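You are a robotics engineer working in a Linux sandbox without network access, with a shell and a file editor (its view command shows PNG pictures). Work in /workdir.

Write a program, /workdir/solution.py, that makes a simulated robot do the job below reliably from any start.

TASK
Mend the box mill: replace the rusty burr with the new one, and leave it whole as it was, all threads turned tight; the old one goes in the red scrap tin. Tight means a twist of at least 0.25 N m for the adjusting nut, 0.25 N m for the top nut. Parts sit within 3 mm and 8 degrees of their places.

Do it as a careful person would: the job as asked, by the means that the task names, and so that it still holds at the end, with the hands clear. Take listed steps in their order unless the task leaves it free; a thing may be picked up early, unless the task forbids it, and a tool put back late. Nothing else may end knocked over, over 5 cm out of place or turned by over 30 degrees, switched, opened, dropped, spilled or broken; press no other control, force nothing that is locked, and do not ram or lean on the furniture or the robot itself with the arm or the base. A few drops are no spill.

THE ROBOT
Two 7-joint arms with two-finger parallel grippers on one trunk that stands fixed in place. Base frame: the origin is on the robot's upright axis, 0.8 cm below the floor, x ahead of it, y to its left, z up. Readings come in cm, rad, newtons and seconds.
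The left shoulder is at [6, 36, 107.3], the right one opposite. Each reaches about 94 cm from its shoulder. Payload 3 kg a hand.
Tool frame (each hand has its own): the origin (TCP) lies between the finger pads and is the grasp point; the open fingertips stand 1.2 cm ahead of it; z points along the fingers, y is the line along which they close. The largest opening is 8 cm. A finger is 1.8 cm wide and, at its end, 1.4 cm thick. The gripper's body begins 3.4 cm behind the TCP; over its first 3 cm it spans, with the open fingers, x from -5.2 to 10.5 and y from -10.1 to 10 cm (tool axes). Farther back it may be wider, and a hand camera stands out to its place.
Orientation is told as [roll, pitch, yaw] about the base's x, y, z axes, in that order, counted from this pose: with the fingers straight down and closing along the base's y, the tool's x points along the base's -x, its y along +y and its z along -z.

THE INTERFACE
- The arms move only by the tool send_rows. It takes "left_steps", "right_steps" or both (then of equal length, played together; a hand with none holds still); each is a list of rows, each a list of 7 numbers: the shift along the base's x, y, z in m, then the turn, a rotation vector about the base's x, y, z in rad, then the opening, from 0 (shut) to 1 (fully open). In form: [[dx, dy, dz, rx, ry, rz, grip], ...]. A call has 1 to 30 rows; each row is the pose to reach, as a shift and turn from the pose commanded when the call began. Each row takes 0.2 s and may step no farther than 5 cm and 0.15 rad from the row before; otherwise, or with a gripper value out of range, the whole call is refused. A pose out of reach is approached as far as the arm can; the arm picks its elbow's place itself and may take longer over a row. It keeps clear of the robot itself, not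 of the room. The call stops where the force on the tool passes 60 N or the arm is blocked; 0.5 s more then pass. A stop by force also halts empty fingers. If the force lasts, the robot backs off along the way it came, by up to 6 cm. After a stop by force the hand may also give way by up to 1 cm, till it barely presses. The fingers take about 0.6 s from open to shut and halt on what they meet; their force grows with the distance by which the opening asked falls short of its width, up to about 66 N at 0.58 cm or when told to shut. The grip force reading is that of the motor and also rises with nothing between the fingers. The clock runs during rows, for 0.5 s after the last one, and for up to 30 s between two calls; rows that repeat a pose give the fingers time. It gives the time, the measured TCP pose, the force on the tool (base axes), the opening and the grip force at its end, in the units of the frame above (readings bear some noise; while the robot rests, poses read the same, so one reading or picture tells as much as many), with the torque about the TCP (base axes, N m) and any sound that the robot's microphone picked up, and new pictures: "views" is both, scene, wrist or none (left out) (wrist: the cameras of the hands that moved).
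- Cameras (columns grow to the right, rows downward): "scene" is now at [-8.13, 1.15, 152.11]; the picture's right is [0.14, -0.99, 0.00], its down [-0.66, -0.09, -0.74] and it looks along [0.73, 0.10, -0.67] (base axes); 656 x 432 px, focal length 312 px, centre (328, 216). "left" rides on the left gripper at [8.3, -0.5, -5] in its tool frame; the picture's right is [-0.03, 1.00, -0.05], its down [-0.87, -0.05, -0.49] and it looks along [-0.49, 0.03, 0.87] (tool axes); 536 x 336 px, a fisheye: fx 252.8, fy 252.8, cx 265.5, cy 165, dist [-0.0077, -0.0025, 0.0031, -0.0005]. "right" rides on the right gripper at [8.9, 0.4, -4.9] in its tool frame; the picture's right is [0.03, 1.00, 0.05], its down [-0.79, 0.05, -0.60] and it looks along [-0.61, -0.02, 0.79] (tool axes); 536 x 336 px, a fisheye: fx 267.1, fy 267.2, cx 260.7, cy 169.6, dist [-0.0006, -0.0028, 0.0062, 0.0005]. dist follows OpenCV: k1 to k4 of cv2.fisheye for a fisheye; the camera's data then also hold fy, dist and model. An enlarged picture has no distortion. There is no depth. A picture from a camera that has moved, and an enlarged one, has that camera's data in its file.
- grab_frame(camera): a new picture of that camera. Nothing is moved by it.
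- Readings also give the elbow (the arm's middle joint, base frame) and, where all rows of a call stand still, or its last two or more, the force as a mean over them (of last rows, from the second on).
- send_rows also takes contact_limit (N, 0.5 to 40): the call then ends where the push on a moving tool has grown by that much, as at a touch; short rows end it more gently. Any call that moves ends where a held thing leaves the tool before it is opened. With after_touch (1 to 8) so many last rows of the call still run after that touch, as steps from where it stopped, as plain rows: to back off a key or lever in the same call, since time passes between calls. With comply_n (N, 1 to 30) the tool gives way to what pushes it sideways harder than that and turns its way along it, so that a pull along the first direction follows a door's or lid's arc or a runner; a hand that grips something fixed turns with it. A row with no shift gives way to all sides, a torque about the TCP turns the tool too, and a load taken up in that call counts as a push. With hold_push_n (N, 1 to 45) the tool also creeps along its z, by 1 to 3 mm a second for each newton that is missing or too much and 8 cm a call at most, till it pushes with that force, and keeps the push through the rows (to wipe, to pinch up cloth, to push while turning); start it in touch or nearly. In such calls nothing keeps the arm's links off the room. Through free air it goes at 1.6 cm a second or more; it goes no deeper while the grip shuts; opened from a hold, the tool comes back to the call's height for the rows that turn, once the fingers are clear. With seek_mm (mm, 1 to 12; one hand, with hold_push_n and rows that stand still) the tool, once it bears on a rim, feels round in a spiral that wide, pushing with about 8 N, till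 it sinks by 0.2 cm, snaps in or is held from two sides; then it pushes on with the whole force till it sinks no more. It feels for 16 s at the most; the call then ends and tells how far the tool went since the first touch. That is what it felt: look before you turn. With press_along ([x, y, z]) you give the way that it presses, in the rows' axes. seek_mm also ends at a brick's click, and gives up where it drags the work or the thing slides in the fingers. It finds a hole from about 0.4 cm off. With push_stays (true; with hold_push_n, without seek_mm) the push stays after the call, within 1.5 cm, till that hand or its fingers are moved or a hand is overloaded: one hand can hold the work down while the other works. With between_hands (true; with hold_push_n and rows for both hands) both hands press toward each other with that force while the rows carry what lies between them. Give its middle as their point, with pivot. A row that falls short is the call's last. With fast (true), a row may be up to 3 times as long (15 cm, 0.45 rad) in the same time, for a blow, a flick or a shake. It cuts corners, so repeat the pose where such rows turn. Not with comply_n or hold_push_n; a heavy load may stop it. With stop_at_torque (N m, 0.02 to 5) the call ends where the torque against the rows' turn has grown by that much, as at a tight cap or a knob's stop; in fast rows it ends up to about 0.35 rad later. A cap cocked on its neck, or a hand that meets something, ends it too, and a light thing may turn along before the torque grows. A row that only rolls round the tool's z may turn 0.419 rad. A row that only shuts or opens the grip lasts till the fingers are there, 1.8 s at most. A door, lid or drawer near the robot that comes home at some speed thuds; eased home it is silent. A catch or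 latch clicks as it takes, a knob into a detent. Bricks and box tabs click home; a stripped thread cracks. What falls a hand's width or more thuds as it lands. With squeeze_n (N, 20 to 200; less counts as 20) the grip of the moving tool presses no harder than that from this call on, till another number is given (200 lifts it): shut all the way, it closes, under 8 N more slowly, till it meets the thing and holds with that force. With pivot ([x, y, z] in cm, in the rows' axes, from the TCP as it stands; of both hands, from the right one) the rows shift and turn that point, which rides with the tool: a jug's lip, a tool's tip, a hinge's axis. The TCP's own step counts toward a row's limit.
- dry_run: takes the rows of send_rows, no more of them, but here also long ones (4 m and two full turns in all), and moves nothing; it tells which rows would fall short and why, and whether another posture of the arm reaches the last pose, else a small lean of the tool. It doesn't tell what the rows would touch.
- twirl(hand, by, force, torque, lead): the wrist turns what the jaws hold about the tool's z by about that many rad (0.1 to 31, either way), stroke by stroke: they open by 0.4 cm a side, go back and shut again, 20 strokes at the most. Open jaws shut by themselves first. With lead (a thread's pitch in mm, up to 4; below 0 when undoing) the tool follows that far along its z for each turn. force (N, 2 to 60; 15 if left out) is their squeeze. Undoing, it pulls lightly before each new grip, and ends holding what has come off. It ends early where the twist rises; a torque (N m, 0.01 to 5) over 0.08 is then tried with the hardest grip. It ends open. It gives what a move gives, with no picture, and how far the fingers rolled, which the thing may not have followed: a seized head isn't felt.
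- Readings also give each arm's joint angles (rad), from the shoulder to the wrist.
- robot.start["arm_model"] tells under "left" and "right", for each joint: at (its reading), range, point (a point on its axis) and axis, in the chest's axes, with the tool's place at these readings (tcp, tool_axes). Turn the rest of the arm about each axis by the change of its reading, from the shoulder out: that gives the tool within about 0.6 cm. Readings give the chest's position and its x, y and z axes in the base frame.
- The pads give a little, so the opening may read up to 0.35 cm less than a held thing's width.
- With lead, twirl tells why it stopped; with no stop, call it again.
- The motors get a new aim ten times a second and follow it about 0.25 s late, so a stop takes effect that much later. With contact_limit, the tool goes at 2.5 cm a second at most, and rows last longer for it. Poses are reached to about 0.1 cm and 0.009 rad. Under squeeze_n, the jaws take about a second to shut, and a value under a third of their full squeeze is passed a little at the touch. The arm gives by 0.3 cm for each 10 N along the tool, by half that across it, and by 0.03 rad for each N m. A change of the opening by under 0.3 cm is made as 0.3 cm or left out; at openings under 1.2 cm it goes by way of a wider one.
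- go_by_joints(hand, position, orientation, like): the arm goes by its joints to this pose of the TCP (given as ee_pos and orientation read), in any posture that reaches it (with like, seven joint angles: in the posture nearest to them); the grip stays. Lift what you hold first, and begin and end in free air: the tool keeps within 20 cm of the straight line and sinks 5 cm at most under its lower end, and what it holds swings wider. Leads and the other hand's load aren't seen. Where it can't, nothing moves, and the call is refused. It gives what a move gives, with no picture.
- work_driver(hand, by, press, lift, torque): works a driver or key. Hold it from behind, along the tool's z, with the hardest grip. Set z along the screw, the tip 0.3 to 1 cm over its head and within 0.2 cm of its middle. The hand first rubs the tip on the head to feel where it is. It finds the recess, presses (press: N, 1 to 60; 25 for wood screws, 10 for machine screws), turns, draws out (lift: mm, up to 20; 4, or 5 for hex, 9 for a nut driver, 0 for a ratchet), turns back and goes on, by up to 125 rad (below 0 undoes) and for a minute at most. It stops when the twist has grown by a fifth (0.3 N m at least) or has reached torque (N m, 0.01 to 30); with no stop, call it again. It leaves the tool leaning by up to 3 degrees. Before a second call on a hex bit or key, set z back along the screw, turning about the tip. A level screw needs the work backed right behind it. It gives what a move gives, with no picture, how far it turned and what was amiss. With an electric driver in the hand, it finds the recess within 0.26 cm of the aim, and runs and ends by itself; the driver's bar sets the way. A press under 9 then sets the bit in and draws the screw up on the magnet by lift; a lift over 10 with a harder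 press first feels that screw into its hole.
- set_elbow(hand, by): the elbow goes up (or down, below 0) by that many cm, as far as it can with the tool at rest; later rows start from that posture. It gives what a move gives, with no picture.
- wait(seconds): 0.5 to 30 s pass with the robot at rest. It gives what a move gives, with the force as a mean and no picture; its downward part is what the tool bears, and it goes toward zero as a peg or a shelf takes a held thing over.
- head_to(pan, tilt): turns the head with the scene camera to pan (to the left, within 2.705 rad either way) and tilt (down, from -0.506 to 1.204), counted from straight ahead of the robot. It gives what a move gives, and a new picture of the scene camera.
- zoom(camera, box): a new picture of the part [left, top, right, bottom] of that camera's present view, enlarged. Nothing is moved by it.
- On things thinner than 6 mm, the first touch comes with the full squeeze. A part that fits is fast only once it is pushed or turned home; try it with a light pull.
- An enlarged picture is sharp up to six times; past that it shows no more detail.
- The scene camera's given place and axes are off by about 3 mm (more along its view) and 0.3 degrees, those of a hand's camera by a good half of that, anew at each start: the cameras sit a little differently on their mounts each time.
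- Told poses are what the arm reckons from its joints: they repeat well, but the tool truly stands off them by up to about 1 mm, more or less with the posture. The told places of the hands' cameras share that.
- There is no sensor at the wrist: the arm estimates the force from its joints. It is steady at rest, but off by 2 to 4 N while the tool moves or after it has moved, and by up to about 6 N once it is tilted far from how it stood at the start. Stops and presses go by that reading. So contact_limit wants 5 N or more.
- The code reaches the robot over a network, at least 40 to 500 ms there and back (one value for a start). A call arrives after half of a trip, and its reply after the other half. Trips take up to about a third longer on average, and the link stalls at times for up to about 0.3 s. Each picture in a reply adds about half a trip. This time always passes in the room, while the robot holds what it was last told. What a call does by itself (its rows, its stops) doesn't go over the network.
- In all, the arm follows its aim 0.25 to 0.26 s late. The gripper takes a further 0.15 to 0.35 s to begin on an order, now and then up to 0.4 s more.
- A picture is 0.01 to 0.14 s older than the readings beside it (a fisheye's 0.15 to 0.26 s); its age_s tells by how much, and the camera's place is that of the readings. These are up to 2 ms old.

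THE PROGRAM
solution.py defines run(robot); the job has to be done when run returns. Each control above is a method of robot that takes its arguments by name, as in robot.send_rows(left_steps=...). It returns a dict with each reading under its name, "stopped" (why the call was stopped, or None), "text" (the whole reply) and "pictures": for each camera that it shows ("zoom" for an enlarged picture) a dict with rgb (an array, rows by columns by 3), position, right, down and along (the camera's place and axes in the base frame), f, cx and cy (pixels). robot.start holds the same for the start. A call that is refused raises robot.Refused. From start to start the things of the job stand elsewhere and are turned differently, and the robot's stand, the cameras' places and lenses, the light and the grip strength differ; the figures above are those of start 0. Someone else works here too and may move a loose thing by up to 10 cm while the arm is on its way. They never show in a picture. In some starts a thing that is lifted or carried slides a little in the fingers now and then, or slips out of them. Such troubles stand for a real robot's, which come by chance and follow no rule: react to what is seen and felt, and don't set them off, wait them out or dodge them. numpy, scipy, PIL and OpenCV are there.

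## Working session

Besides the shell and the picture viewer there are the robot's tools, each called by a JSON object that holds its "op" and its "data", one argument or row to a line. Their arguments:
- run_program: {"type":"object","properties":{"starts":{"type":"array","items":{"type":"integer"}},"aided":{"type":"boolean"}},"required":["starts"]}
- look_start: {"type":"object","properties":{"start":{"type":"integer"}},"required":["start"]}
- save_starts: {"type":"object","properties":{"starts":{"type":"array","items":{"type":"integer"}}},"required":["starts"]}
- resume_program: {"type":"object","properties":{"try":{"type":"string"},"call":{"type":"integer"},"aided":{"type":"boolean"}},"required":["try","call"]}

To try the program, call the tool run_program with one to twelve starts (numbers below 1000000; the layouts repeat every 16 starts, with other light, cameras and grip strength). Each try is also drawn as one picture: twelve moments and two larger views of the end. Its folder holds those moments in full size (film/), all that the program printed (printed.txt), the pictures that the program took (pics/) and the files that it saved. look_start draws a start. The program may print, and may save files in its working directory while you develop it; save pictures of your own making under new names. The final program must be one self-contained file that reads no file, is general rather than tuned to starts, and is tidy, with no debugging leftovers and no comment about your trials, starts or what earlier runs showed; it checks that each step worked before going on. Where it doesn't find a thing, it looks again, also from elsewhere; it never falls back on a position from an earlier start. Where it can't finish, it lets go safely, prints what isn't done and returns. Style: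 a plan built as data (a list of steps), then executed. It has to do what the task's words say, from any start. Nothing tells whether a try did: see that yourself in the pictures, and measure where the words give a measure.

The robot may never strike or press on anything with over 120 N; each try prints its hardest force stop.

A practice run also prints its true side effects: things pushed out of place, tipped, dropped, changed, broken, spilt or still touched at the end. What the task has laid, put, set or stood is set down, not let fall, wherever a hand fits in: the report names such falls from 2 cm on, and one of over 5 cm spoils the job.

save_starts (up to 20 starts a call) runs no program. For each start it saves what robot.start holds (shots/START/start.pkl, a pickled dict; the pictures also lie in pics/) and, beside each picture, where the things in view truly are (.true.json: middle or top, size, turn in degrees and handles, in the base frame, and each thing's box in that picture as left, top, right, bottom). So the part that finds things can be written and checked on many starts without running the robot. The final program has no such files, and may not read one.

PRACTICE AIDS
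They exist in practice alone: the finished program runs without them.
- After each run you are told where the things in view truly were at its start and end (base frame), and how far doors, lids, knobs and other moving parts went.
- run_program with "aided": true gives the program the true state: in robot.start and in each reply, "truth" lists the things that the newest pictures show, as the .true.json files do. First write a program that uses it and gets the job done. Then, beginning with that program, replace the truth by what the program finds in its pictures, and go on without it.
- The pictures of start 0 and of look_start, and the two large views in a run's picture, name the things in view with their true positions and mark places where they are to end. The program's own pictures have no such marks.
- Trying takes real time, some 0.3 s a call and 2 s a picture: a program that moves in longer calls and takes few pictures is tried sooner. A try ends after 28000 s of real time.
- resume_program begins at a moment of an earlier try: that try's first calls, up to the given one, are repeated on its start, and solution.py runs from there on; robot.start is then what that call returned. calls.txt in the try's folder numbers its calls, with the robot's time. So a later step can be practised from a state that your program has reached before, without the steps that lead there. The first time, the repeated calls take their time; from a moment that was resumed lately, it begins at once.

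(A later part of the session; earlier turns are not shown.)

```bash
cd /workdir && cat dev/src/10_geometry.py dev/src/20_shapes.py
```

```text
from typing import NamedTuple

import cv2
import numpy as np
from scipy.optimize import least_squares
from scipy.spatial import ConvexHull, cKDTree
from scipy.spatial.transform import Rotation

# ---------------------------------------------------------------- geometry

UP = np.array([0.0, 0.0, 1.0])
FINGERS_DOWN = np.diag([-1.0, 1.0, -1.0])


def spin(vector):
    return Rotation.from_rotvec(vector).as_matrix()


def posed(yaw, pitch=0.0, roll=0.0):
    return Rotation.from_euler("xyz", [roll, pitch, yaw]).as_matrix()


def heading(angle):
    return np.array([np.cos(angle), np.sin(angle), 0.0])


def bearing(vector):
    return float(np.arctan2(vector[1], vector[0]))


def span(vector):
    return float(np.hypot(vector[0], vector[1]))


def wrap(angle, period=2 * np.pi):
    return (angle + period / 2) % period - period / 2


def at_height(point, z):
    return np.array([point[0], point[1], z])


def project(cam, points):
    """Pixels at which a camera sees the points."""
    rel = np.asarray(points, float) - cam["position"]
    x, y, z = rel @ cam["right"], rel @ cam["down"], rel @ cam["along"]
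    if cam.get("model") == "fisheye":
        r = np.maximum(np.hypot(x, y), 1e-9)
        angle = np.arctan2(r, z)
        gain = angle * np.polyval([*cam["dist"][::-1], 1.0], angle ** 2) / r
    else:
        gain = 1 / np.maximum(z, 1e-3)
    return np.stack([cam["cx"] + cam["f"] * x * gain,
                     cam["cy"] + cam.get("fy", cam["f"]) * y * gain], -1)


def in_picture(pic, pixels, margin=1):
    height, width = pic["rgb"].shape[:2]
    return np.all((pixels > margin) & (pixels < [width - margin, height - margin]), -1)


class Chart:
    """A picture redrawn from straight above, true to scale on one level plane."""

    def __init__(self, pic, middle, half, cell):
        steps = [np.arange(-round(h / cell), round(h / cell) + 1) * cell for h in half]
        x, y = np.meshgrid(*steps, indexing="ij")
        self.cell = cell
        self.points = np.dstack([x, y, 0 * x]) + middle
        pixels = project(pic, self.points)
        self.seen = in_picture(pic, pixels)
        blur = 0.4 * cell * pic["f"] / np.linalg.norm(middle - pic["position"])
        smooth = cv2.GaussianBlur(pic["rgb"].astype(np.float32), (0, 0), max(blur, 0.4))
        self.rgb = cv2.remap(smooth, (pixels - 0.5).astype(np.float32), None,
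                             cv2.INTER_LINEAR, borderMode=cv2.BORDER_REPLICATE)
        self.log = np.log(self.rgb + 6)

    def offsets(self, reach, yaw=0.0):
        """Coordinates of a square of cells, along and across a direction."""
        steps = np.arange(-round(reach / self.cell), round(reach / self.cell) + 1) * self.cell
        x, y = np.meshgrid(steps, steps, indexing="ij")
        return x * np.cos(yaw) + y * np.sin(yaw), y * np.cos(yaw) - x * np.sin(yaw)

    def peak(self, score):
        cell = np.unravel_index(np.argmax(score), score.shape)
        return float(score[cell]), self.points[cell].copy()


def mean_under(field, mask):
    """The mean of a field under a mask, for every place of the mask's middle."""
    kernel = mask.astype(np.float32)
    return cv2.filter2D(field.astype(np.float32), -1, kernel / kernel.sum(),
                        borderType=cv2.BORDER_REPLICATE)


# ---------------------------------------------------------------- shapes
# Sizes are in cm for a mill of scale 1; the scale is measured on the mill at hand.

class Shape:
    """A thing as convex solids, and as circles (x, z, radius, facing) on its level faces."""

    def __init__(self, solids, circles=()):
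        self.solids, self.circles = list(solids), list(circles)
        self.walls = [np.unique(ConvexHull(s).equations.round(4), axis=0) for s in self.solids]
        self.core = np.array([0.4 * s.mean(0) + 0.6 * corner for s in self.solids[:2]
                              for corner in s[::max(1, len(s) // 12)]])


def lathe(profile, x=0.0):
    """The corners of a solid of revolution with this profile of (radius, z)."""
    angles = np.linspace(0, 2 * np.pi, 40, endpoint=False)
    return np.array([r * heading(a) + [x, 0, z] for r, z in profile for a in angles])


def block(xs, ys, zs):
    return np.array([[x, y, z] for x in xs for y in ys for z in zs], float)


RIM_Z, RIM_OUTER, RIM_INNER = 11.2, 5.21, 4.09
BOX_HALF, BOX_TOP, SPINDLE_TOP = 5.65, 7.8, 15.6
PIN_X, KNOB_X = 4.55, 7.2

RIM = Shape([], [(0, RIM_Z, RIM_OUTER, 1), (0, RIM_Z, RIM_INNER, 1)])
SPINDLE = Shape([lathe([(0.39, RIM_Z), (0.39, SPINDLE_TOP - 0.1), (0.29, SPINDLE_TOP)])])
BODY = Shape([block((-BOX_HALF, BOX_HALF), (-BOX_HALF, BOX_HALF), (BOX_TOP - 0.4, BOX_TOP)),
              lathe([(3.0, 9.4), (RIM_OUTER, RIM_Z - 0.4), (RIM_OUTER, RIM_Z)]),
              *(lathe([(0.27, RIM_Z), (0.27, RIM_Z + 0.5), (0.18, RIM_Z + 0.6)], x)
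                for x in (-PIN_X, PIN_X)), *SPINDLE.solids], RIM.circles)
BULK = Shape([block((-6.2, 6.2), (-7.0, 7.0), (0, BOX_TOP)), lathe([(5.5, BOX_TOP), (5.5, 11.8)])])
BURR = Shape([lathe([(1.71, 0), (0.95, 1.8)]), lathe([(0.8, 1.8), (0.8, 3.25)])],
             [(0, 3.25, 0.46, 1), (0, 3.25, 0.8, 1), (0, 0, 0.46, -1), (0, 0, 1.68, -1)])
BRIDGE = Shape([np.vstack([lathe([(0.8, 0), (0.8, 0.9)], x) for x in (-4.6, 4.6)]),
                lathe([(1.3, 0), (1.3, 0.9)])],
               [(0, 0.9, 0.48, 1), (-PIN_X, 0.9, 0.4, 1), (PIN_X, 0.9, 0.4, 1)])
ADJUSTER = Shape([lathe([(1.655, 0), (1.655, 1.0)])], [(0, 1.0, 0.5, 1)])
HANDLE = Shape([lathe([(1.0, 0), (1.0, 1.3)]), block((0.8, KNOB_X), (-0.55, 0.55), (0.5, 1.05)),
                lathe([(0.7, 1.3), (1.25, 2.9), (1.15, 3.5), (0.6, 4.0)], KNOB_X)],
               [(0, 1.3, 0.46, 1)])
TOP_NUT = Shape([lathe([(1.15, 0), (1.15, 1.14), (1.07, 1.58), (0.94, 1.77), (0.55, 1.97), (0.1, 2.08)])],
                [(0, 0, 0.46, -1), (0, 0, 1.12, -1)])


class Pose:
    """Where a shape is: its origin, its axes as columns, and its scale."""

    def __init__(self, origin, axes, scale):
        self.origin, self.axes, self.scale = np.asarray(origin, float), axes, scale

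    @property
    def yaw(self):
        return bearing(self.axes[:, 0])

    @property
    def upright(self):
        return self.axes[2, 2] > 0.95

    def out(self, points):
        return self.origin + self.scale * np.asarray(points, float) @ self.axes.T

    def into(self, points):
        return (points - self.origin) @ self.axes / self.scale

    def seen_from(self, frame):
        return Pose(frame.into(self.origin), frame.axes.T @ self.axes, self.scale)

    def carried_by(self, frame):
        return Pose(frame.out(self.origin), frame.axes @ self.axes, self.scale)

    def moved(self, change):
        """The pose after a change of (shift, turn about the origin, growth)."""
        return Pose(self.origin + change[:3], spin(change[3:6]) @ self.axes,
                    self.scale * (1 + change[6]))


# ---------------------------------------------------------------- fitting shapes to pictures

def hidden(points, eye, walls):
    """Which points a convex solid hides from the eye."""
    depth = points @ walls[:, :3].T + walls[:, 3] + 0.02
    rate = (eye - points) @ walls[:, :3].T
    cross = -depth / np.where(np.abs(rate) < 1e-9, 1e-9, rate)
    return (np.where(rate < 0, cross, 0).max(1, initial=0)
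            < np.where(rate >= 0, cross, 1).min(1, initial=1))


def outline(shape, pose, cam, screens=()):
    """Points on a shape's visible edges and the edges' directions, in the shape's frame."""
    eye = pose.into(cam["position"])
    points, tangents = [], []
    for index, solid in enumerate(shape.solids):
        pixels = project(cam, pose.out(solid)).astype(np.float32)
        loop = solid[cv2.convexHull(pixels, returnPoints=False)[:, 0]]
        sides = np.roll(loop, -1, 0) - loop
        lengths = np.linalg.norm(sides, axis=1)
        ends = np.cumsum(lengths)
        marks = np.arange(0.01, ends[-1], 0.12)
        side = np.searchsorted(ends, marks)
        way = sides[side] / lengths[side, None]
        spots = loop[side] + way * (marks - ends[side] + lengths[side])[:, None]
        bare = np.ones(len(spots), bool)
        for walls in shape.walls[:index] + shape.walls[index + 1:]:
            bare &= (spots @ walls[:, :3].T + walls[:, 3]).max(1) > 0.05
        points.append(spots[bare])
        tangents.append(way[bare])
    for x, z, radius, facing in shape.circles:
        if (eye[2] - z) * facing > 0:
            rays = np.array([heading(a) for a in np.arange(0, 2 * np.pi, 0.12 / radius)])
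            points.append(radius * rays + [x, 0, z])
            tangents.append(np.cross(UP, rays))
    points, tangents = np.vstack(points), np.vstack(tangents)
    shown = in_picture(cam, project(cam, pose.out(points)), 4)
    for other, place in [(shape, pose), *screens]:
        for walls in other.walls:
            shown &= ~hidden(place.into(pose.out(points)), place.into(cam["position"]), walls)
    return points[shown], tangents[shown]


def nearest_edges(pic, points, ahead, reach):
    """For each point of an outline, the picture's edge within reach (cm) across it.

    Gives the edges' pixels, their normals in cm for each pixel, and how distinct they are.
    """
    if "tones" not in pic:
        pic["tones"] = np.log(cv2.GaussianBlur(pic["rgb"].astype(np.float32), (0, 0), 1.0) + 20)
    pixels = project(pic, points)
    along = project(pic, ahead) - pixels
    along /= np.maximum(np.linalg.norm(along, axis=1, keepdims=True), 1e-9)
    normals = along[:, ::-1] * [1, -1]
    per_cm = pic["f"] / np.mean((points - pic["position"]) @ pic["along"])
    width = max(reach * per_cm, 2.5)
    steps = np.arange(-np.ceil(width) - 1, np.ceil(width) + 1.1, 0.5)
    lines = pixels[:, None] + steps[:, None] * normals[:, None] - 0.5
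    strips = np.mean([cv2.remap(pic["tones"], (lines + k * along[:, None]).astype(np.float32), None,
                                cv2.INTER_LINEAR, borderMode=cv2.BORDER_REPLICATE)
                      for k in (-2, 0, 2)], 0)
    slope = np.linalg.norm(strips[:, 4:] - strips[:, :-4], axis=-1)
    steps = steps[2:-2]
    crest = (slope[:, 1:-1] >= slope[:, :-2]) & (slope[:, 1:-1] >= slope[:, 2:])
    merit = crest * np.sqrt(slope[:, 1:-1]) * np.exp(-0.5 * (steps[1:-1] / width) ** 2)
    rows, best = np.arange(len(points)), 1 + np.argmax(merit, 1)
    before, top, after = (slope[rows, best + k] for k in (-1, 0, 1))
    offset = steps[best] + np.clip(0.25 * (after - before) / (2 * top - before - after + 1e-6), -0.5, 0.5)
    distinct = np.clip((top - 0.02) / 0.04, 0, 1) * crest[rows, best - 1]
    return pixels + offset[:, None] * normals, normals / per_cm, distinct


def corrected(pic, error):
    """A picture with its camera shifted and turned by an error given in the camera's axes."""
    axes = np.array([pic["right"], pic["down"], pic["along"]], float).T
    right, down, along = (axes @ spin(error[3:])).T
    return {**pic, "position": pic["position"] + axes @ error[:3],
            "right": right, "down": down, "along": along}


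def freedoms(*changes):
    """Ways in which a pose may change, each as (kind, direction, how far it usually does)."""
    rows = np.zeros((len(changes), 13))
    for row, (kind, direction, size) in zip(rows, changes):
        first = {"shift": 0, "turn": 3, "grow": 6, "camera shift": 7, "camera turn": 10}[kind]
        row[first:first + len(direction)] = np.multiply(direction, size)
    return rows


class Fit:
    """A shape's pose, drawn onto the edges in some pictures within the given freedoms."""

    def __init__(self, shape, pose, pics, free, reaches=(0.4, 0.25, 0.12, 0.06), screens=()):
        amounts = np.zeros(len(free))
        self.pose, self.camera_error, self.support = pose, np.zeros(6), 0.0

        def misses(values, matches):
            change = values @ free
            place = pose.moved(change)
            return np.concatenate([
                np.sum((project(corrected(pic, change[7:]), place.out(points)) - edges) * normals, 1)
                for pic, points, edges, normals, _ in matches])

        for reach in reaches:
            matches = []
            for pic in pics:
                cam = corrected(pic, self.camera_error)
                points, tangents = outline(shape, self.pose, cam, screens)
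                if len(points) > 8:
                    matches.append((pic, points, *nearest_edges(
                        cam, self.pose.out(points), self.pose.out(points + 0.01 * tangents), reach)))
                    pic["tones"] = cam["tones"]
            if not matches:
                self.support = 0.0
                return
            distinct = np.concatenate([match[-1] for match in matches])
            for softness in (reach, reach / 2, reach / 3, reach / 3):
                weights = np.sqrt(distinct) / (1 + (misses(amounts, matches) / softness) ** 2)
                amounts = least_squares(lambda v: np.r_[weights * misses(v, matches) / 0.08, v],
                                        amounts, method="lm", max_nfev=4 * len(free) + 4).x
            change = amounts @ free
            self.pose, self.camera_error = pose.moved(change), change[7:]
            self.support = float(np.mean(distinct * (np.abs(misses(amounts, matches)) < 0.035)))


def sample(field, pixels):
    """A picture's values at the pixels."""
    cells = np.clip(pixels.astype(int), 0, np.array(field.shape[1::-1]) - 1)
    return field[cells[..., 1], cells[..., 0]]


def edge_field(pic, blur):
    """The edges' directions as cosine and sine of the doubled angle, fading where they are weak."""
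    tones = cv2.GaussianBlur(np.log(pic["rgb"].astype(np.float32) + 20), (0, 0), blur)
    dv, du = np.gradient(tones, axis=(0, 1))
    uu, vv, uv = (du * du).sum(-1), (dv * dv).sum(-1), (du * dv).sum(-1)
    return np.dstack([uu - vv, 2 * uv]) / (uu + vv + (0.04 / blur) ** 2)[..., None]


def likeness(shape, pose, shifts, pic, edges, colour=None, screens=()):
    """How well a picture shows the shape at each shift from a pose, by edges and by colour."""
    points, tangents = outline(shape, pose, pic, screens)
    if len(points) < 20:
        return np.zeros(len(shifts))
    some = np.linspace(0, len(points) - 1, 70 if len(shifts) > 1 else 500).astype(int)
    spots = pose.out(points[some])
    along = project(pic, pose.out(points[some] + 0.01 * tangents[some])) - project(pic, spots)
    doubled = 2 * np.arctan2(along[:, 0], -along[:, 1])
    pixels = project(pic, spots + shifts[:, None])
    agreement = np.sum(sample(edges, pixels) * np.c_[np.cos(doubled), np.sin(doubled)], -1)
    score = np.mean(agreement * in_picture(pic, pixels), 1)
    if colour is not None:
        score *= sample(colour, project(pic, pose.out(shape.core) + shifts[:, None])).mean(1)
    return score


def level_grid(reach, step):
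    x, y = np.meshgrid(*[np.arange(-round(reach / step), round(reach / step) + 1) * step] * 2)
    return np.c_[x.ravel(), y.ravel(), np.zeros(x.size)]


def pixels_per_cm(pic, point):
    return pic["f"] / np.linalg.norm(point - pic["position"])


def find_rim(pic, middle, scales, reach, screens=()):
    """The hopper's rim on the level of a guess at its middle: score, middle and scale."""
    edges = edge_field(pic, 0.1 * pixels_per_cm(pic, middle))
    shifts = level_grid(reach, 0.2)
    found = []
    for scale in scales:
        pose = Pose(middle - scale * RIM_Z * UP, np.eye(3), scale)
        score = likeness(RIM, pose, shifts, pic, edges, screens=screens)
        found.append((score.max(), middle + shifts[np.argmax(score)], scale))
    return max(found, key=lambda item: item[0])


def best_yaw(shape, pose, pics, yaws, screens=()):
    """The yaw at which a shape on the mill's axis best matches the pictures."""
    fields = [edge_field(pic, 0.12 * pixels_per_cm(pic, pose.origin)) for pic in pics]
    scores = [sum(likeness(shape, Pose(pose.origin, posed(yaw - pose.yaw) @ pose.axes, pose.scale),
                           np.zeros((1, 3)), pic, edges, screens=screens)[0]
                  for pic, edges in zip(pics, fields)) for yaw in yaws]
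    return yaws[int(np.argmax(scores))]
```

```bash
cd /workdir && cat dev/src/35_things.py dev/src/40_arm.py
```

```text
# ---------------------------------------------------------------- loose things on the board

MATERIALS = {
    "brass": lambda red, green, blue: (green - blue - 0.2) / 0.25,
    "iron": lambda red, green, blue: np.minimum(-red - 0.5, blue - red - 0.1) / 0.25,
    "steel": lambda red, green, blue: (blue - red - 0.1) / 0.25,
    "rust": lambda red, green, blue: np.minimum(-green - 0.3, 2 * (red - green) + 0.2) / 0.25,
    "red": lambda red, green, blue: (red - green - 0.3) / 0.3,
    "board": lambda red, green, blue: 2 - np.maximum(abs(red - green), abs(green - blue)) / 0.12,
}
TIN_HALF, TIN_TOP, TIN_FLOOR = 4.5, 1.6, 0.4
TIN = Shape([block((-TIN_HALF, TIN_HALF), (-TIN_HALF, TIN_HALF), (0, TIN_TOP))])


def open_view(pic, screens):
    """The pixels that none of these things cover or border on."""
    free = np.ones(pic["rgb"].shape[:2], np.uint8)
    for shape, pose in screens:
        for solid in shape.solids:
            pixels = np.clip(project(pic, pose.out(solid)), -9999, 9999).astype(np.int32)
            cv2.fillConvexPoly(free, cv2.convexHull(pixels), 0)
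    return cv2.erode(free, np.ones((11, 11), np.uint8))


def colour_map(pic, board, material, screens=()):
    """How much each pixel looks like a material, judged against the board's colour.

    Bright steel mirrors what is round it, so sharp changes of brightness count for it as well.
    """
    tones = np.log(cv2.GaussianBlur(pic["rgb"].astype(np.float32), (0, 0), 1.2) + 6)
    free = open_view(pic, screens)
    pixels = project(pic, board.grid(0.7))
    pixels = pixels[in_picture(pic, pixels) & (sample(free, pixels) > 0)]
    ground = np.median(sample(tones, pixels) if len(pixels) > 30 else tones.reshape(-1, 3), 0)
    look = np.clip(MATERIALS[material](*np.moveaxis(tones - ground, -1, 0)), 0, 1)
    if material == "steel":
        window = np.ones((int(0.2 * pixels_per_cm(pic, board.middle)) + 3,) * 2, np.uint8)
        contrast = cv2.morphologyEx(tones.mean(-1), cv2.MORPH_GRADIENT, window)
        look = np.clip(look + 0.6 * np.clip((contrast - 0.2) / 0.2, 0, 1), 0, 1)
    return free * look


def patches(pic, colour, board, radius):
    """Places on or by the board where a colour forms a patch of about that radius, best first."""
    chart = Chart(pic, board.middle + UP, (32, 46), 0.3)
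    field = (sample(colour, project(pic, chart.points)) * chart.seen
             * np.interp(board.inset(chart.points), [-8, -7, 0, 0.3], [0, 0.4, 0.4, 1]))
    out = np.hypot(*chart.offsets(1.4 * radius + 2.6))
    score = (mean_under(field, out < radius)
             - 1.5 * mean_under(field, np.abs(out - 1.4 * radius - 2) < 0.5))
    found = []
    while len(found) < 4 and score.max() > 0.12:
        found.append(chart.peak(score)[1] - UP)
        score[np.linalg.norm(chart.points - found[-1], axis=-1) < 2 * radius + 2] = 0
    return found


def find_tin(pic, colour, guess):
    """The tin as the rectangle round the red patch near a guess."""
    chart = Chart(pic, guess + 0.8 * TIN_TOP * UP, (11, 11), 0.15)
    red = (sample(colour, project(pic, chart.points)) * chart.seen > 0.5).astype(np.uint8)
    red = cv2.morphologyEx(red, cv2.MORPH_CLOSE, np.ones((5, 5), np.uint8))
    contours = cv2.findContours(red.T.copy(), cv2.RETR_EXTERNAL, cv2.CHAIN_APPROX_NONE)[0]
    if not contours:
        return None
    middle, sides, angle = max(map(cv2.minAreaRect, contours), key=lambda box: min(box[1]))
    halves = np.array(sides) * chart.cell / 2
    if halves.min() < 0.7 * TIN_HALF or halves.max() > 1.4 * TIN_HALF:
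        return None
    origin = at_height(chart.points[0, 0, :2] + np.array(middle) * chart.cell, guess[2])
    return Pose(origin, posed(np.radians(angle)), halves.mean() / TIN_HALF)


# ---------------------------------------------------------------- the arm
# A stance is (x, y, z, yaw, lean) of the tool. A lean tips the wrist toward the yaw's heading,
# which brings the hand camera to the upper side.

WRIST_RANGE = (-3.35, 1.95)
STRETCH_RANGE = (22.0, 70.5)
FINGERTIP = 1.22
HAND_BOXES = [((-3.3, -10.3, -11), (3.3, 10.3, -3.4)), ((-5.3, -4.5, -14), (10.8, 4.5, -3.4)),
              ((-7, -7, -34), (7, 7, -11))]
HAND_POINTS = np.vstack([block(*np.linspace(low, high, 5).T) for low, high in HAND_BOXES])


class Trouble(Exception):
    """A step did not work out."""


def stance(point, yaw, lean=0.0):
    return np.array([*point, yaw, lean], float)


def raised(pose, height):
    return pose + [0, 0, height, 0, 0]


def tool_frame(pose):
    return Pose(pose[:3], posed(pose[3], pose[4]) @ FINGERS_DOWN, 1.0)


def line(start, end, pace, turn):
    """Even steps between two stances, none longer than pace (cm) or turn (rad)."""
    change = end - start
    count = int(np.ceil(max(np.linalg.norm(change[:3]) / pace, np.linalg.norm(change[3:]) / turn, 1)))
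    return [start + change * k / count for k in range(1, count + 1)]


def zoom_box(cam, points):
    """The part of a camera's view that holds the points."""
    height, width = cam["rgb"].shape[:2]
    side = 60 if cam.get("model") == "fisheye" else 0
    pixels = project(cam, points)
    low = np.clip(pixels.min(0), [side, 0], [width - side - 40, height - 40])
    high = np.clip(pixels.max(0), low + 40, [width - side, height])
    return [int(value) for value in (*low, *high)]


class Arm:
    """One arm with its hand camera. It keeps count of the stance last commanded."""

    def __init__(self, robot, name):
        self.robot, self.name, self.reply = robot, name, robot.start
        self.side = 1 if name == "left" else -1
        self.shoulder = np.array([6.0, 36.0 * self.side, 107.3])
        self.aim = stance(self.read("ee_pos"), 0.0)
        self.commanded_axes, self.opening = FINGERS_DOWN, 8.0
        self.mount = robot.start["pictures"][name], self.frame
        self.camera_error = np.zeros(6)

    def read(self, key):
        return self.reply[f"{self.name}_{key}"]

    @property
    def frame(self):
        roll, pitch, yaw = self.read("orientation")
        return Pose(self.read("ee_pos"), posed(yaw, pitch, roll) @ FINGERS_DOWN, 1.0)

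    @property
    def measured(self):
        _, lean, yaw = self.read("orientation")
        return stance(self.read("ee_pos"), self.aim[3] + wrap(yaw - self.aim[3]), lean)

    def yaw_for(self, point, wrist):
        """The tool's yaw over a point, with the last joint at that angle."""
        return bearing(point - self.shoulder) + self.side * wrist

    def wound(self, pose):
        """The stance with its yaw counted so that the last joint is nearest to its middle."""
        middle = self.yaw_for(pose[:3], np.mean(WRIST_RANGE))
        return stance(pose[:3], middle + wrap(pose[3] - middle), pose[4])

    def stretch(self, pose):
        """How far a stance takes the wrist from the shoulder."""
        along = tool_frame(pose).axes[:, 2]
        wrist = pose[:3] - 21 * along - self.shoulder
        return np.hypot(np.linalg.norm(np.cross(wrist, along)) - 8.8, wrist @ along)

    def spare_reach(self, pose):
        return np.ptp(STRETCH_RANGE) / 2 - abs(self.stretch(pose) - np.mean(STRETCH_RANGE))

    def within_reach(self, pose):
        step = stance(0.5 * heading(bearing(pose[:3] - self.shoulder)), 0)
        step *= np.sign(np.mean(STRETCH_RANGE) - self.stretch(pose))
        while self.spare_reach(pose) < 1:
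            pose = pose + step
        return pose

    def ease(self, pose, opening, obstacles):
        """The least margin that a stance leaves to the arm's limits and to things around."""
        wrist = self.side * (pose[3] - self.yaw_for(pose[:3], 0))
        local = tool_frame(pose).into(obstacles)
        fingers = ((-1, -opening / 2 - 2, -3.4), (1, opening / 2 + 2, FINGERTIP))
        gaps = []
        for low, high in [fingers, *HAND_BOXES]:
            outside = np.maximum(low - local, local - high)
            distance = np.linalg.norm(outside.clip(0), axis=1) + outside.max(1).clip(max=0)
            gaps.append(distance.min(initial=99))
        flange = tool_frame(pose).out([0, 0, -21])
        forearm = flange + np.outer(np.linspace(0.1, 0.5, 9), self.shoulder - flange)
        gaps.append(np.linalg.norm(obstacles[:, None] - forearm, axis=2).min(initial=99) - 7)
        return min(*gaps, self.spare_reach(pose),
                   1 + 8 * min(wrist - WRIST_RANGE[0], WRIST_RANGE[1] - wrist))

    def start_afresh(self):
        """Count on from where the tool truly is."""
        self.aim, self.commanded_axes = self.measured, self.frame.axes

    def play(self, path, openings=None, **guards):
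        """Run through stances. Tells whether the tool got to the last one."""
        held = self.read("width") if self.opening == 0 and openings is None else 0.0
        openings = openings or [self.opening] * len(path)
        for first in range(0, len(path), 30):
            poses, rows = path[first:first + 30], []
            for pose, self.opening in zip(poses, openings[first:]):
                turn = Rotation.from_matrix(tool_frame(pose).axes @ self.commanded_axes.T).as_rotvec()
                if abs(pose[3] - self.aim[3] - turn[2]) > np.pi:
                    turn *= 1 - 2 * np.pi / np.linalg.norm(turn)
                rows.append([*(pose[:3] - self.aim[:3]) / 100, *turn, self.opening / 8])
            self.reply = self.robot.send_rows(**{f"{self.name}_steps": np.array(rows).tolist()}, **guards)
            start, self.aim, stop = self.aim, poses[-1], self.reply["stopped"] or ""
            strayed = np.linalg.norm((self.measured - self.aim) * [1, 1, 1, 10, 10]) > 1.0
            if "row's line" in stop:
                way = self.aim - start
                self.aim = start + way * ((self.measured - start) @ way) / max(way @ way, 1e-9)
            self.commanded_axes = tool_frame(self.aim).axes
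            if "row's line" not in stop and (stop or strayed):
                self.aim = (start + self.aim) / 2
                self.start_afresh()
            if "left the tool" in stop or self.read("width") < held - 0.4:
                raise Trouble("the part slipped out of the fingers")
            if stop or strayed:
                return False
        return True

    def go(self, *poses):
        """Move through free air by way of these stances, and come to rest."""
        for _ in range(3):
            path = [self.aim]
            for pose in poses:
                path += line(path[-1], pose, 3.0, 0.135)
            arrived = self.play(path[1:] + path[-1:])
            if self.reply["stopped"]:
                break
            askew = Rotation.from_matrix(self.frame.axes @ self.commanded_axes.T).magnitude()
            if arrived and np.linalg.norm(self.frame.origin - self.aim[:3]) < 0.16 and askew < 0.013:
                return
            self.start_afresh()
            poses = poses[-1:]
        raise Trouble(f"the {self.name} arm did not get where it was sent")

    def feel(self, goal, limit=7, pace=0.2):
        """Move toward a stance until something is met. Tells how far short the tool stays."""
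        for _ in range(5):
            before = self.aim
            if self.play(line(self.aim, goal, pace, 0.1), contact_limit=limit):
                break
            if np.linalg.norm((self.aim - before)[:3]) < 0.3:
                break
        return float(np.linalg.norm((goal - self.measured)[:3]))

    def slide(self, height):
        """Take a held part up or down the spindle, circling a little where it catches.

        Tells how far short the tool stays.
        """
        goal = raised(self.aim, height)
        short = self.feel(goal, 9, 0.4)
        for radius in (0.1, 0.16, 0.22):
            if short > 0.5:
                caught = raised(goal, self.aim[2] - goal[2])
                self.play([caught + stance(radius * heading(angle) + np.sign(height) * 0.04 * angle * UP, 0)
                           for angle in np.arange(0, 8, 0.7)])
                short = self.feel(goal, 9, 0.4)
        return short

    def jaws(self, opening, squeeze=200):
        self.play([self.aim] * 2, [opening] * 2, squeeze_n=squeeze)
        return self.read("width")

    def regrip(self, pose, opening, squeeze):
        """Open, roll the hand to another stance on the same axis, and shut again."""
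        centred = stance(pose[:3], self.aim[3], pose[4])
        path = [self.aim, *line(self.aim, centred, 0.5, 0.1), *line(centred, pose, 1, 0.4), pose, pose]
        self.play(path, [opening] * (len(path) - 2) + [0, 0], squeeze_n=squeeze)
        return self.read("width")

    def look(self, point, radius):
        """An enlarged picture of the ball round a point, by the hand camera."""
        pic, then = self.mount
        turn = self.frame.axes @ then.axes.T
        cam = {**pic, "position": self.frame.out(then.into(pic["position"])),
               **{key: turn @ pic[key] for key in ("right", "down", "along")}}
        ball = point + radius * lathe([(np.cos(a), np.sin(a)) for a in np.linspace(-1.4, 1.4, 7)])
        reply = self.robot.zoom(camera=self.name, box=zoom_box(cam, ball))
        return corrected(reply["pictures"]["zoom"], self.camera_error)

    def fingers(self):
        """The fingers and the palm as a shape with its pose, for what they hide."""
        gap = self.read("width") / 2
        finger = np.vstack([block((-1, 1), (gap - 0.1, gap + 1.5), (1.3, -0.9)),
                            block((-1.2, 1.2), (gap + 0.9, gap + 2.8), (-4.5,))])
        palm = block((-2.4, 2.4), (-6, 6), (-3.5, -5))
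        return Shape([finger, finger * [1, -1, 1], palm]), self.frame

    def unwind(self):
        """If the shoulder has wound itself up to its stops, take a natural posture high over the work."""
        if np.abs(self.read("joint angles")[:3]).max() > 2.65:
            outward = bearing(self.aim[:3] - self.shoulder)
            pose = stance(at_height(self.shoulder + 57 * heading(outward), 115), outward)
            self.play(line(self.aim, pose, 3.0, 0.135))
            self.reply = self.robot.go_by_joints(
                hand=self.name, position=pose[:3].tolist(), orientation=[0.0, 0.0, float(outward)],
                like=[float(-self.side * outward), 0.2, 0.0, 1.7, 0.0, 1.2, 0.0])
            self.aim = pose
            self.start_afresh()

    def withdraw(self):
        """Rise and go to the side, out of the head camera's view."""
        self.unwind()
        high = self.within_reach(raised(self.aim, max(0.0, 110 - self.aim[2])))
        self.go(high, stance([36, 50 * self.side, 112], 0))
```

```bash
cd /workdir && cat dev/src/50_bench.py
```

```text
# ---------------------------------------------------------------- knowing where things are

GRIP_HEIGHT = 1.42
BURR_LEAN, BACK_LEAN = 0.68, -0.35
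THREAD_PITCH, THREAD_LENGTH = 0.125, 0.7
HAND_TURNS = np.arange(32) * np.pi / 16
X_AXIS, Y_AXIS = np.eye(3)[:2]


class Hold(NamedTuple):
    """Where the fingers go on a part, how wide it is there, and the lean that the board allows."""
    x: float
    z: float
    width: float
    steepest: float = 0.72


class Part:
    """A part of the mill: what it is like, how it is held, and where it is now.

    It has a working hold, and a second one for when it lies awkwardly. Its place is "mill",
    "spindle" (perhaps dropped onto it), "hand", "board", "tin" or "unknown". In the hand, its pose
    is told in the tool's frame.
    """

    def __init__(self, name, shape, material, seat, holds, fallen=(), lean=0.0):
        self.name, self.shape, self.material, self.seat, self.lean = name, shape, material, seat, lean
        self.holds = [Hold(*hold) for hold in holds]
        self.rests = [posed(0, 0, np.radians(roll)) for roll in (0, *fallen)]
        self.corners = np.vstack(shape.solids)
        self.middle = (self.corners.min(0) + self.corners.max(0)) / 2
        self.radius = np.linalg.norm(self.corners - self.middle, axis=1).max()
        self.round, self.threaded = self.holds[0].x == 0, material == "brass"
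        self.place, self.pose, self.hold = "mill", None, self.holds[0]
        self.yaw_on_mill = self.turns = 0.0

    def resting(self, point, axes, scale):
        """The pose in which the part lies with its middle over a point of a surface."""
        return Pose(point - scale * at_height(axes @ self.middle, (self.corners @ axes[2]).min()), axes, scale)

    def finger_room(self, pose):
        return pose.out([[self.holds[0].x, side, 0] for side in (-2.5, 2.5)])

    def ways_to_lie(self):
        yaws = np.radians(np.arange(-180, 180, 12 if self.round else 5))
        if self.shape is BRIDGE:
            yaws = self.pose.yaw + yaws[np.abs(yaws) <= np.pi / 2]
        return [posed(yaw) @ rest for rest in self.rests
                for yaw in (yaws[:1] if self.round and rest is self.rests[0] else yaws)]

    def ready_ways(self, pose):
        """Holds, each with a turn and a lean of the hand, that fit the part for the mill or get it upright."""
        if pose.upright:
            return [(self.holds[0], turn, self.lean) for turn in HAND_TURNS if self.round or turn == 0]
        return [(self.holds[1], turn, lean) for turn in (np.pi / 2, -np.pi / 2) for lean in (BACK_LEAN, 0.7)
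                if lean * pose.axes[:, 2] @ heading(pose.yaw + turn) > 0]

    def other_ways(self):
        """Holds, each with a turn and a lean of the hand, that only serve to lay the part elsewhere."""
        (working, second), upright, ways = self.holds, self.pose.upright, []
        thickness = self.corners[np.abs(self.corners[:, 0]) < 2, 2].max()
        for turn in HAND_TURNS:
            lengthwise = abs(np.sin(turn)) > 0.6 and not (self.round and upright)
            if lengthwise or self.shape is BRIDGE:
                hold = second
            else:
                hold = working if upright else Hold(working.x, thickness / 2, thickness)
            for lean in (BACK_LEAN, 0.0, hold.steepest):
                onto_knob = self.shape is HANDLE and hold is working and lean * np.cos(turn) > 0
                if not (onto_knob or self.shape is BRIDGE and lengthwise):
                    ways.append((hold, turn, lean))
        return ways


def mill_parts():
    burr = [(0, 1.9, 1.5, 1.0), (0, 2.75, 1.5, 1.0)], [105], BURR_LEAN
    parts = [Part("top nut", TOP_NUT, "brass", 14.4, [(0, 0, 2.3), (0, 1.1, 2.3)], [90, 111]),
             Part("handle", HANDLE, "iron", 13.1, [(3.05, 0, 1.15), (KNOB_X, 2.4, 2.4, 0.9)], [76, -76]),
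             Part("adjusting nut", ADJUSTER, "brass", 12.1, [(0, 0, 3.3), (0, 0.9, 3.3)], [90]),
             Part("bridge", BRIDGE, "iron", RIM_Z, [(2.95, 0, 1.55), (0, 0, 2.6)]),
             Part("rusty burr", BURR, "rust", 7.78, *burr),
             Part("new burr", BURR, "steel", 7.78, *burr)]
    parts[-1].place = "unknown"
    return {part.name: part for part in parts}


def meeting_point(eyes, points):
    """The point nearest to the rays from the eyes through the points, and each ray's miss."""
    rays = (points - eyes) / np.linalg.norm(points - eyes, axis=1, keepdims=True)
    across = np.eye(3) - rays[:, :, None] * rays[:, None]
    point = np.linalg.solve(across.sum(0), np.einsum("nij,nj->i", across, eyes))
    return point, np.linalg.norm(np.einsum("nij,nj->ni", across, point - eyes), axis=1)


def posts(shape, pose):
    """Points that fill the space under a shape, down to its foot."""
    points = []
    for solid in shape.solids:
        corners = solid[::5] if len(solid) > 8 else solid
        shares = np.linspace(0, 1, 13)[:, None, None, None]
        points.append((shares * corners[:, None] + (1 - shares) * corners).reshape(-1, 3))
    points = np.vstack(points)
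    return pose.out(points[np.unique(np.round(points / 0.7), axis=0, return_index=True)[1]])


class Bench:
    """The board with the mill, its parts and the tin, as the cameras show them."""

    def __init__(self, robot):
        self.robot = robot
        self.arms = [Arm(robot, "left"), Arm(robot, "right")]
        self.parts = mill_parts()
        self.arm = self.board = self.mill = self.tin = None
        self.overview = self.survey = self.first_yaw = None

    @property
    def travel_height(self):
        return self.mill.out(17.2 * UP)[2] + 3.5

    def on_axis(self, height):
        return Pose(self.mill.out(height * UP), self.mill.axes, self.mill.scale)

    def in_tin(self, point, margin=0.0):
        return bool(self.tin) and np.abs(self.tin.into(point)[:2]).max() < TIN_HALF - margin

    def under(self, point):
        """The point of the tin's floor, the board or the table that lies under a point."""
        step = TIN_FLOOR * self.in_tin(point) - BOARD_THICKNESS * (self.board.inset(point) < -0.3)
        return at_height(point, self.board.middle[2] + step)

    def pose_of(self, part):
        return part.pose.carried_by(self.arm.frame) if part.place == "hand" else part.pose

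    def on_spindle(self, part):
        return span(self.pose_of(part).origin - self.mill.origin) < 1

    def things(self, places, without=None):
        return [(part.shape, self.pose_of(part)) for part in self.parts.values()
                if part.place in places and part is not without]

    def screens(self, without=None):
        """What may hide a thing from the hand camera."""
        return [self.arm.fingers(), *self.things(("mill", "hand", "board", "tin"), without)]

    def obstacles(self, without=None):
        things = [(BULK, self.mill), (BODY, self.mill), *self.things(("mill", "board", "tin"), without)]
        return np.vstack([posts(*thing) for thing in things + [(TIN, self.tin)] * bool(self.tin)])

    def risen(self):
        """The hand's stance, lifted over everything."""
        return raised(self.arm.aim, max(0.0, self.travel_height - self.arm.aim[2]))

    def overhang(self, hand):
        """How far hand and wrist reach out behind the board, where tall things may stand."""
        points = tool_frame(hand).out(HAND_POINTS) - self.board.middle
        return (points[points[:, 2] < 35] @ heading(self.board.yaw) - self.board.half[0]).max(initial=0)

    def passable(self, hand):
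        """A stance on the way, set more upright and drawn in as far as the room and the arm need."""
        while self.overhang(hand) > self.overhang(stance(hand[:3], hand[3])) + 1:
            hand = hand * [1, 1, 1, 1, 0.95]
        return self.arm.within_reach(hand)

    def travel(self, goal, surely_free=False):
        """Take the hand over everything to a stance, feeling its way down unless that is surely free."""
        arm, height = self.arm, max(self.travel_height, goal[2])
        arm.unwind()
        way = line(self.risen(), arm.within_reach(raised(goal, height - goal[2])), 2.99, 0.134)
        arm.go(self.risen(), *map(self.passable, way[:-1]), way[-1], *[goal] * surely_free)
        if arm.aim[2] > goal[2] + 0.1 and arm.feel(goal, limit=10, pace=0.5) > 0.5:
            raise Trouble("the hand met something on its way down")

    def look_down(self, point, radius, rise=0.0):
        """A picture of a place on the board from straight above it."""
        yaw = self.arm.yaw_for(point, -3.0)
        self.arm.opening = 0 if self.things(["hand"]) else 8.0
        over = at_height(point + 8 * heading(yaw), self.travel_height + rise)
        self.travel(self.arm.within_reach(stance(over, yaw, BURR_LEAN)))
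        return self.arm.look(point, radius)

    def look_at_board(self):
        """An enlarged picture of the whole board by the head camera."""
        scene = self.robot.grab_frame(camera="scene")["pictures"]["scene"]
        box = zoom_box(scene, self.board.corners(7))
        return self.robot.zoom(camera="scene", box=box)["pictures"]["zoom"]

    def find_mill(self):
        for arm in self.arms:
            arm.withdraw()
        pan, tilt = self.robot.start["head pan, tilt"]
        for turn in (0.0, 0.3, -0.3):
            scene = self.robot.head_to(pan=pan + turn, tilt=tilt)["pictures"]["scene"]
            place = spot_mill(scene, WORKTOP_HEIGHT)
            self.board = None if place is None else find_board(scene, place)
            if self.board:
                self.mill = Pose(place, np.eye(3), 1.0)
                self.arm = min(self.arms, key=lambda arm: span(place - arm.shoulder))
                self.overview = self.look_at_board()
                return self.measure_mill()
        raise Trouble("the mill on its board is not to be seen")

    def measure_mill(self):
        """Look at the hopper's rim from all sides, for the mill's place, size and yaw."""
        arm, middle = self.arm, self.mill.out(RIM_Z * UP)
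        arm.camera_error = np.zeros(6)
        outward = heading(bearing(middle - arm.shoulder))
        self.survey, rims = [], []
        for back, aside, height, wrist, lean in [(0, 0, 20, 0, 0), (0, -6, 12, 0, 0), (0, 6, 12, 0, 0),
                                                 (0, 0, 12, -1.55, 0), (0, 0, 12, -3.1, 0),
                                                 (6, 0, 12, -3.1, 0.6)]:
            point = middle - back * outward + aside * np.cross(UP, outward) + height * UP
            arm.go(arm.within_reach(stance(point, arm.yaw_for(point, wrist), lean)))
            reach = 2.5 if rims else 6.0
            self.survey.append(arm.look(middle, 6 + reach))
            score, middle, scale = find_rim(self.survey[-1], middle, np.arange(0.78, 1.25, 0.02), reach)
            if score < 0.4:
                raise Trouble("the hand camera does not show the mill's rim")
            rims.append([*middle, scale])
        rims, eyes = np.array(rims), np.array([pic["position"] for pic in self.survey])
        middle, misses = meeting_point(eyes, rims[:, :3])
        if misses.max() > 0.9:
            raise Trouble("the views of the mill do not agree")
        scale = np.median(rims[:, 3] * (eyes[:, 2] - middle[2]) / (eyes[:, 2] - rims[:, 2]))
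        self.mill = Pose(middle - scale * RIM_Z * UP, np.eye(3), scale)
        self.fit_survey(0.5)
        yaws = np.radians(np.arange(-180, 180, 4))
        crank = best_yaw(HANDLE, self.on_axis(self.parts["handle"].seat), self.survey, yaws)
        bar = best_yaw(BRIDGE, self.on_axis(RIM_Z), self.survey, crank + yaws / 2)
        self.mill.axes, self.first_yaw = posed(bar), bar
        for part in self.parts.values():
            part.pose = self.on_axis(part.seat) if part.place == "mill" else None
        self.parts["handle"].pose.axes = posed(crank)

    def fit_survey(self, height_doubt):
        """Fit the rim and the hand camera's mounting error to all views at once."""
        fit = Fit(RIM, self.mill, self.survey, freedoms(
            ("shift", X_AXIS, 1), ("shift", Y_AXIS, 1), ("shift", UP, height_doubt), ("grow", [1], 0.1),
            *(("camera shift", axis, 0.2) for axis in np.eye(3)),
            *(("camera turn", axis, 0.004) for axis in np.eye(3))), (0.4, 0.3, 0.2, 0.12, 0.06))
        if fit.support < 0.35:
            raise Trouble("the mill's rim does not fit its pictures")
        self.arm.camera_error = fit.camera_error
        self.move_mill(fit.pose)
        self.board.middle = at_height(self.board.middle, self.mill.origin[2])

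    def move_mill(self, pose):
        """Note a new pose of the mill, with all that sits on it."""
        for part in self.parts.values():
            if part.pose and part.place == "mill":
                part.pose = part.pose.seen_from(self.mill).carried_by(pose)
                part.pose.scale = pose.scale
        self.mill = pose

    def sight_mill(self):
        """Bring the mill's pose up to date from over it, and give the picture."""
        free = freedoms(("shift", X_AXIS, 1), ("shift", Y_AXIS, 1), ("turn", UP, 0.1))
        for reach in (2, 12, 2, 12, 2):
            middle = self.mill.out(RIM_Z * UP)
            hover = self.arm.aim
            if reach > 2:
                self.travel(self.arm.within_reach(stance(middle + 20 * UP, *hover[3:])))
            pic = self.arm.look(middle + 1.5 * UP, 6.5 + reach)
            screens = self.screens() if reach == 2 else ()
            score, found, _ = find_rim(pic, middle, [self.mill.scale], reach, screens)
            if score > 0.4:
                pose = Pose(self.mill.origin + found - middle, self.mill.axes, self.mill.scale)
                self.move_mill(pose)
                yaw = best_yaw(BODY, pose, [pic], pose.yaw + np.arange(-0.6, 0.61, 0.025), self.screens())
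                self.move_mill(Pose(pose.origin, posed(yaw), pose.scale))
                fit = Fit(BODY, self.mill, [pic], free, (0.25, 0.12, 0.06), self.screens())
                log("mill", fit, score) #DEV
                if reach == 2 and fit.support > 0.35:
                    self.move_mill(fit.pose)
                    return pic
            if reach > 2:
                self.travel(stance(at_height(self.mill.origin, self.travel_height), *hover[3:]))
        raise Trouble("the mill is not to be seen where it stood")

    def follow_mill(self):
        """Bring the mill's yaw up to date while the hand is at a nut. Tells how far it has turned."""
        pic, before = self.arm.look(self.mill.out(BOX_TOP * UP), 8.5), self.mill.yaw
        yaw = best_yaw(BODY, self.mill, [pic], before + np.arange(-0.6, 0.61, 0.02), self.screens())
        self.move_mill(Pose(self.mill.origin, posed(yaw), self.mill.scale))
        log("follow", None, np.degrees(yaw), DEV["truth"].get("wooden box mill", {}).get("yaw")) #DEV
        return wrap(yaw - before)

    def mill_stands(self):
        """Whether the mill is still where it was, and has not come up with a part."""
        middle = self.mill.out(RIM_Z * UP)
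        score = find_rim(self.arm.look(middle, 7), middle, [self.mill.scale], 0.4, self.screens())[0]
        log("stands", None, score) #DEV
        return score > 0.35

    def fit_on_mill(self, part, pic, guess):
        """The fit of a part on the spindle, from a guess at its pose."""
        free = [("shift", X_AXIS, 0.04), ("shift", Y_AXIS, 0.04), ("shift", UP, 0.3)]
        if not part.round:
            free += [("turn", UP, 0.1), ("turn", guess.axes[:, 1], 0.1)]
        fit = Fit(part.shape, guess, [pic], freedoms(*free), screens=[(SPINDLE, self.mill), *self.screens(part)])
        log("on mill " + part.name, fit) #DEV
        return fit

    def colour_of(self, part, pic):
        return colour_map(pic, self.board, part.material, [(BULK, self.mill), *self.screens(part)])

    def matches(self, part, pic, spot, reach, ways):
        """For each way to lie, the place near a spot where a part best matches a picture.

        Gives scores and poses, the best first.
        """
        fine, free = pixels_per_cm(pic, spot), open_view(pic, [(BULK, self.mill), *self.screens(part)])
        edges = edge_field(pic, max(1.0, 0.07 * fine)) * free[..., None]
        colour = 0.7 + 0.3 * self.colour_of(part, pic)
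        shifts, fingers, found = level_grid(reach, max(0.12, 2 / fine)), [self.arm.fingers()], []
        for axes in ways:
            pose = part.resting(self.under(spot), axes, self.mill.scale)
            score = likeness(part.shape, pose, shifts, pic, edges, colour, fingers)
            point = self.under(spot + shifts[np.argmax(score)])
            found.append((score.max(), part.resting(point, axes, self.mill.scale)))
        return sorted(found, key=lambda item: -item[0])

    def fit_on_board(self, part, pic, spot, reach, ways):
        """The pose of a part that lies near a spot in one of these ways, or None."""
        fits = []
        for _, pose in self.matches(part, pic, spot, reach, ways)[:4]:
            free = [("shift", X_AXIS, 1), ("shift", Y_AXIS, 1)]
            if not (part.round and pose.upright):
                free += [("turn", UP, 0.1)]
            if not pose.upright:
                free += [("turn", X_AXIS, 0.05), ("turn", Y_AXIS, 0.05)]
            fits.append(Fit(part.shape, pose, [pic], freedoms(*free), (0.25, 0.12, 0.06), [self.arm.fingers()]))
        fit = max(fits, key=lambda item: item.support)
        share = sample(self.colour_of(part, pic), project(pic, fit.pose.out(part.shape.core))).mean()
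        log("on board " + part.name, fit, share, [f.support for f in fits]) #DEV
        return fit.pose if fit.support > 0.42 and share > 0.15 else None

    def views_of_board(self, near):
        """Pictures in which to look for a thing: round a place, then of all the board."""
        if near is None:
            yield self.overview
        else:
            yield self.look_down(self.under(near), 17, rise=7)
        self.arm.withdraw()
        yield self.look_at_board()
        for across, along in ((-5, 0), (-3, -20), (-3, 20), (8, -10), (8, 10)):
            point = self.board.middle + posed(self.board.yaw) @ [across, along, 0]
            yield self.look_down(point, 19, rise=10)

    def likely_spots(self, part, pic):
        """Places where a picture of the board seems to show a part, the likeliest first."""
        spots = patches(pic, self.colour_of(part, pic), self.board, 1.1)
        if part.pose and self.in_tin(part.pose.origin):
            spots += list(self.tin.out(level_grid(2, 2)))
        found = [self.matches(part, pic, spot, part.radius / 2 + 0.8, part.ways_to_lie())[0] for spot in spots]
        log("spots", None, *[[score, *pose.out(part.middle)[:2]] for score, pose in found]) #DEV
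        return [pose.out(part.middle) for score, pose in sorted(found, key=lambda item: -item[0])
                if score > 0.2][:4]

    def search(self, part):
        """Find a part that lies somewhere on the board or close by it."""
        for pic in self.views_of_board(part.pose and part.pose.out(part.middle)):
            for spot in self.likely_spots(part, pic):
                close = self.look_down(spot, part.radius + 3.5)
                pose = self.fit_on_board(part, close, spot, 2.4, part.ways_to_lie())
                if pose:
                    part.place, part.pose = "board", pose
                    return
        raise Trouble(f"the {part.name} is not to be found")

    def sight_tin(self, guess):
        pic = self.look_down(guess, 10)
        colour = colour_map(pic, self.board, "red", [(BULK, self.mill), *self.screens()])
        return find_tin(pic, colour, at_height(guess, self.board.middle[2]))

    def search_tin(self):
        """Bring the tin's place up to date, looking for it if it is not where it was."""
        near = self.tin and self.tin.origin
        self.tin = self.tin and self.sight_tin(near)
        for pic in () if self.tin else self.views_of_board(near):
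            colour = colour_map(pic, self.board, "red", [(BULK, self.mill), *self.screens()])
            for spot in patches(pic, colour, self.board, 3.5):
                self.tin = self.sight_tin(spot)
                if self.tin:
                    return
        if not self.tin:
            raise Trouble("the scrap tin is not to be found")

    def sight_in_hand(self, part, least):
        """Look whether a part has slid between the fingers by at least that much, and note it."""
        frame, pose = self.arm.frame, self.pose_of(part)
        pic = self.arm.look(pose.out(part.middle * [0, 0, 1]), min(part.radius, 4.5) + 1.5)
        pivot = pose.into(frame.origin)
        edges = edge_field(pic, 0.06 * pixels_per_cm(pic, pose.origin))
        shifts = level_grid(0.9, 0.06)[:, [0, 2, 1]] @ frame.axes.T
        screens, found = [self.arm.fingers()], []
        for tip in np.arange(-0.3, 0.31, 0.05):
            axes = spin(tip * frame.axes[:, 1]) @ pose.axes
            tipped = Pose(frame.origin - pose.scale * axes @ pivot, axes, pose.scale)
            score = (likeness(part.shape, tipped, shifts, pic, edges, screens=screens)
                     - 0.15 * np.linalg.norm(shifts, axis=1) - 0.3 * abs(tip))
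            found.append((score.max(), tipped.moved([*shifts[np.argmax(score)], 0, 0, 0, 0])))
        fit = Fit(part.shape, max(found, key=lambda item: item[0])[1], [pic], freedoms(
            *(("shift", axis, 0.05) for axis in frame.axes.T), ("turn", frame.axes[:, 1], 0.015)),
            (0.15, 0.08, 0.05), screens)
        shift = np.linalg.norm(np.cross(fit.pose.origin - pose.origin, pic["along"]))
        tip = Rotation.from_matrix(fit.pose.axes @ pose.axes.T).magnitude()
        log("in hand " + part.name, fit, (fit.pose.origin - pose.origin) @ frame.axes, shift, tip) #DEV
        if fit.support > 0.35 and shift + 2 * tip > least:
            part.pose = fit.pose.seen_from(frame)
```

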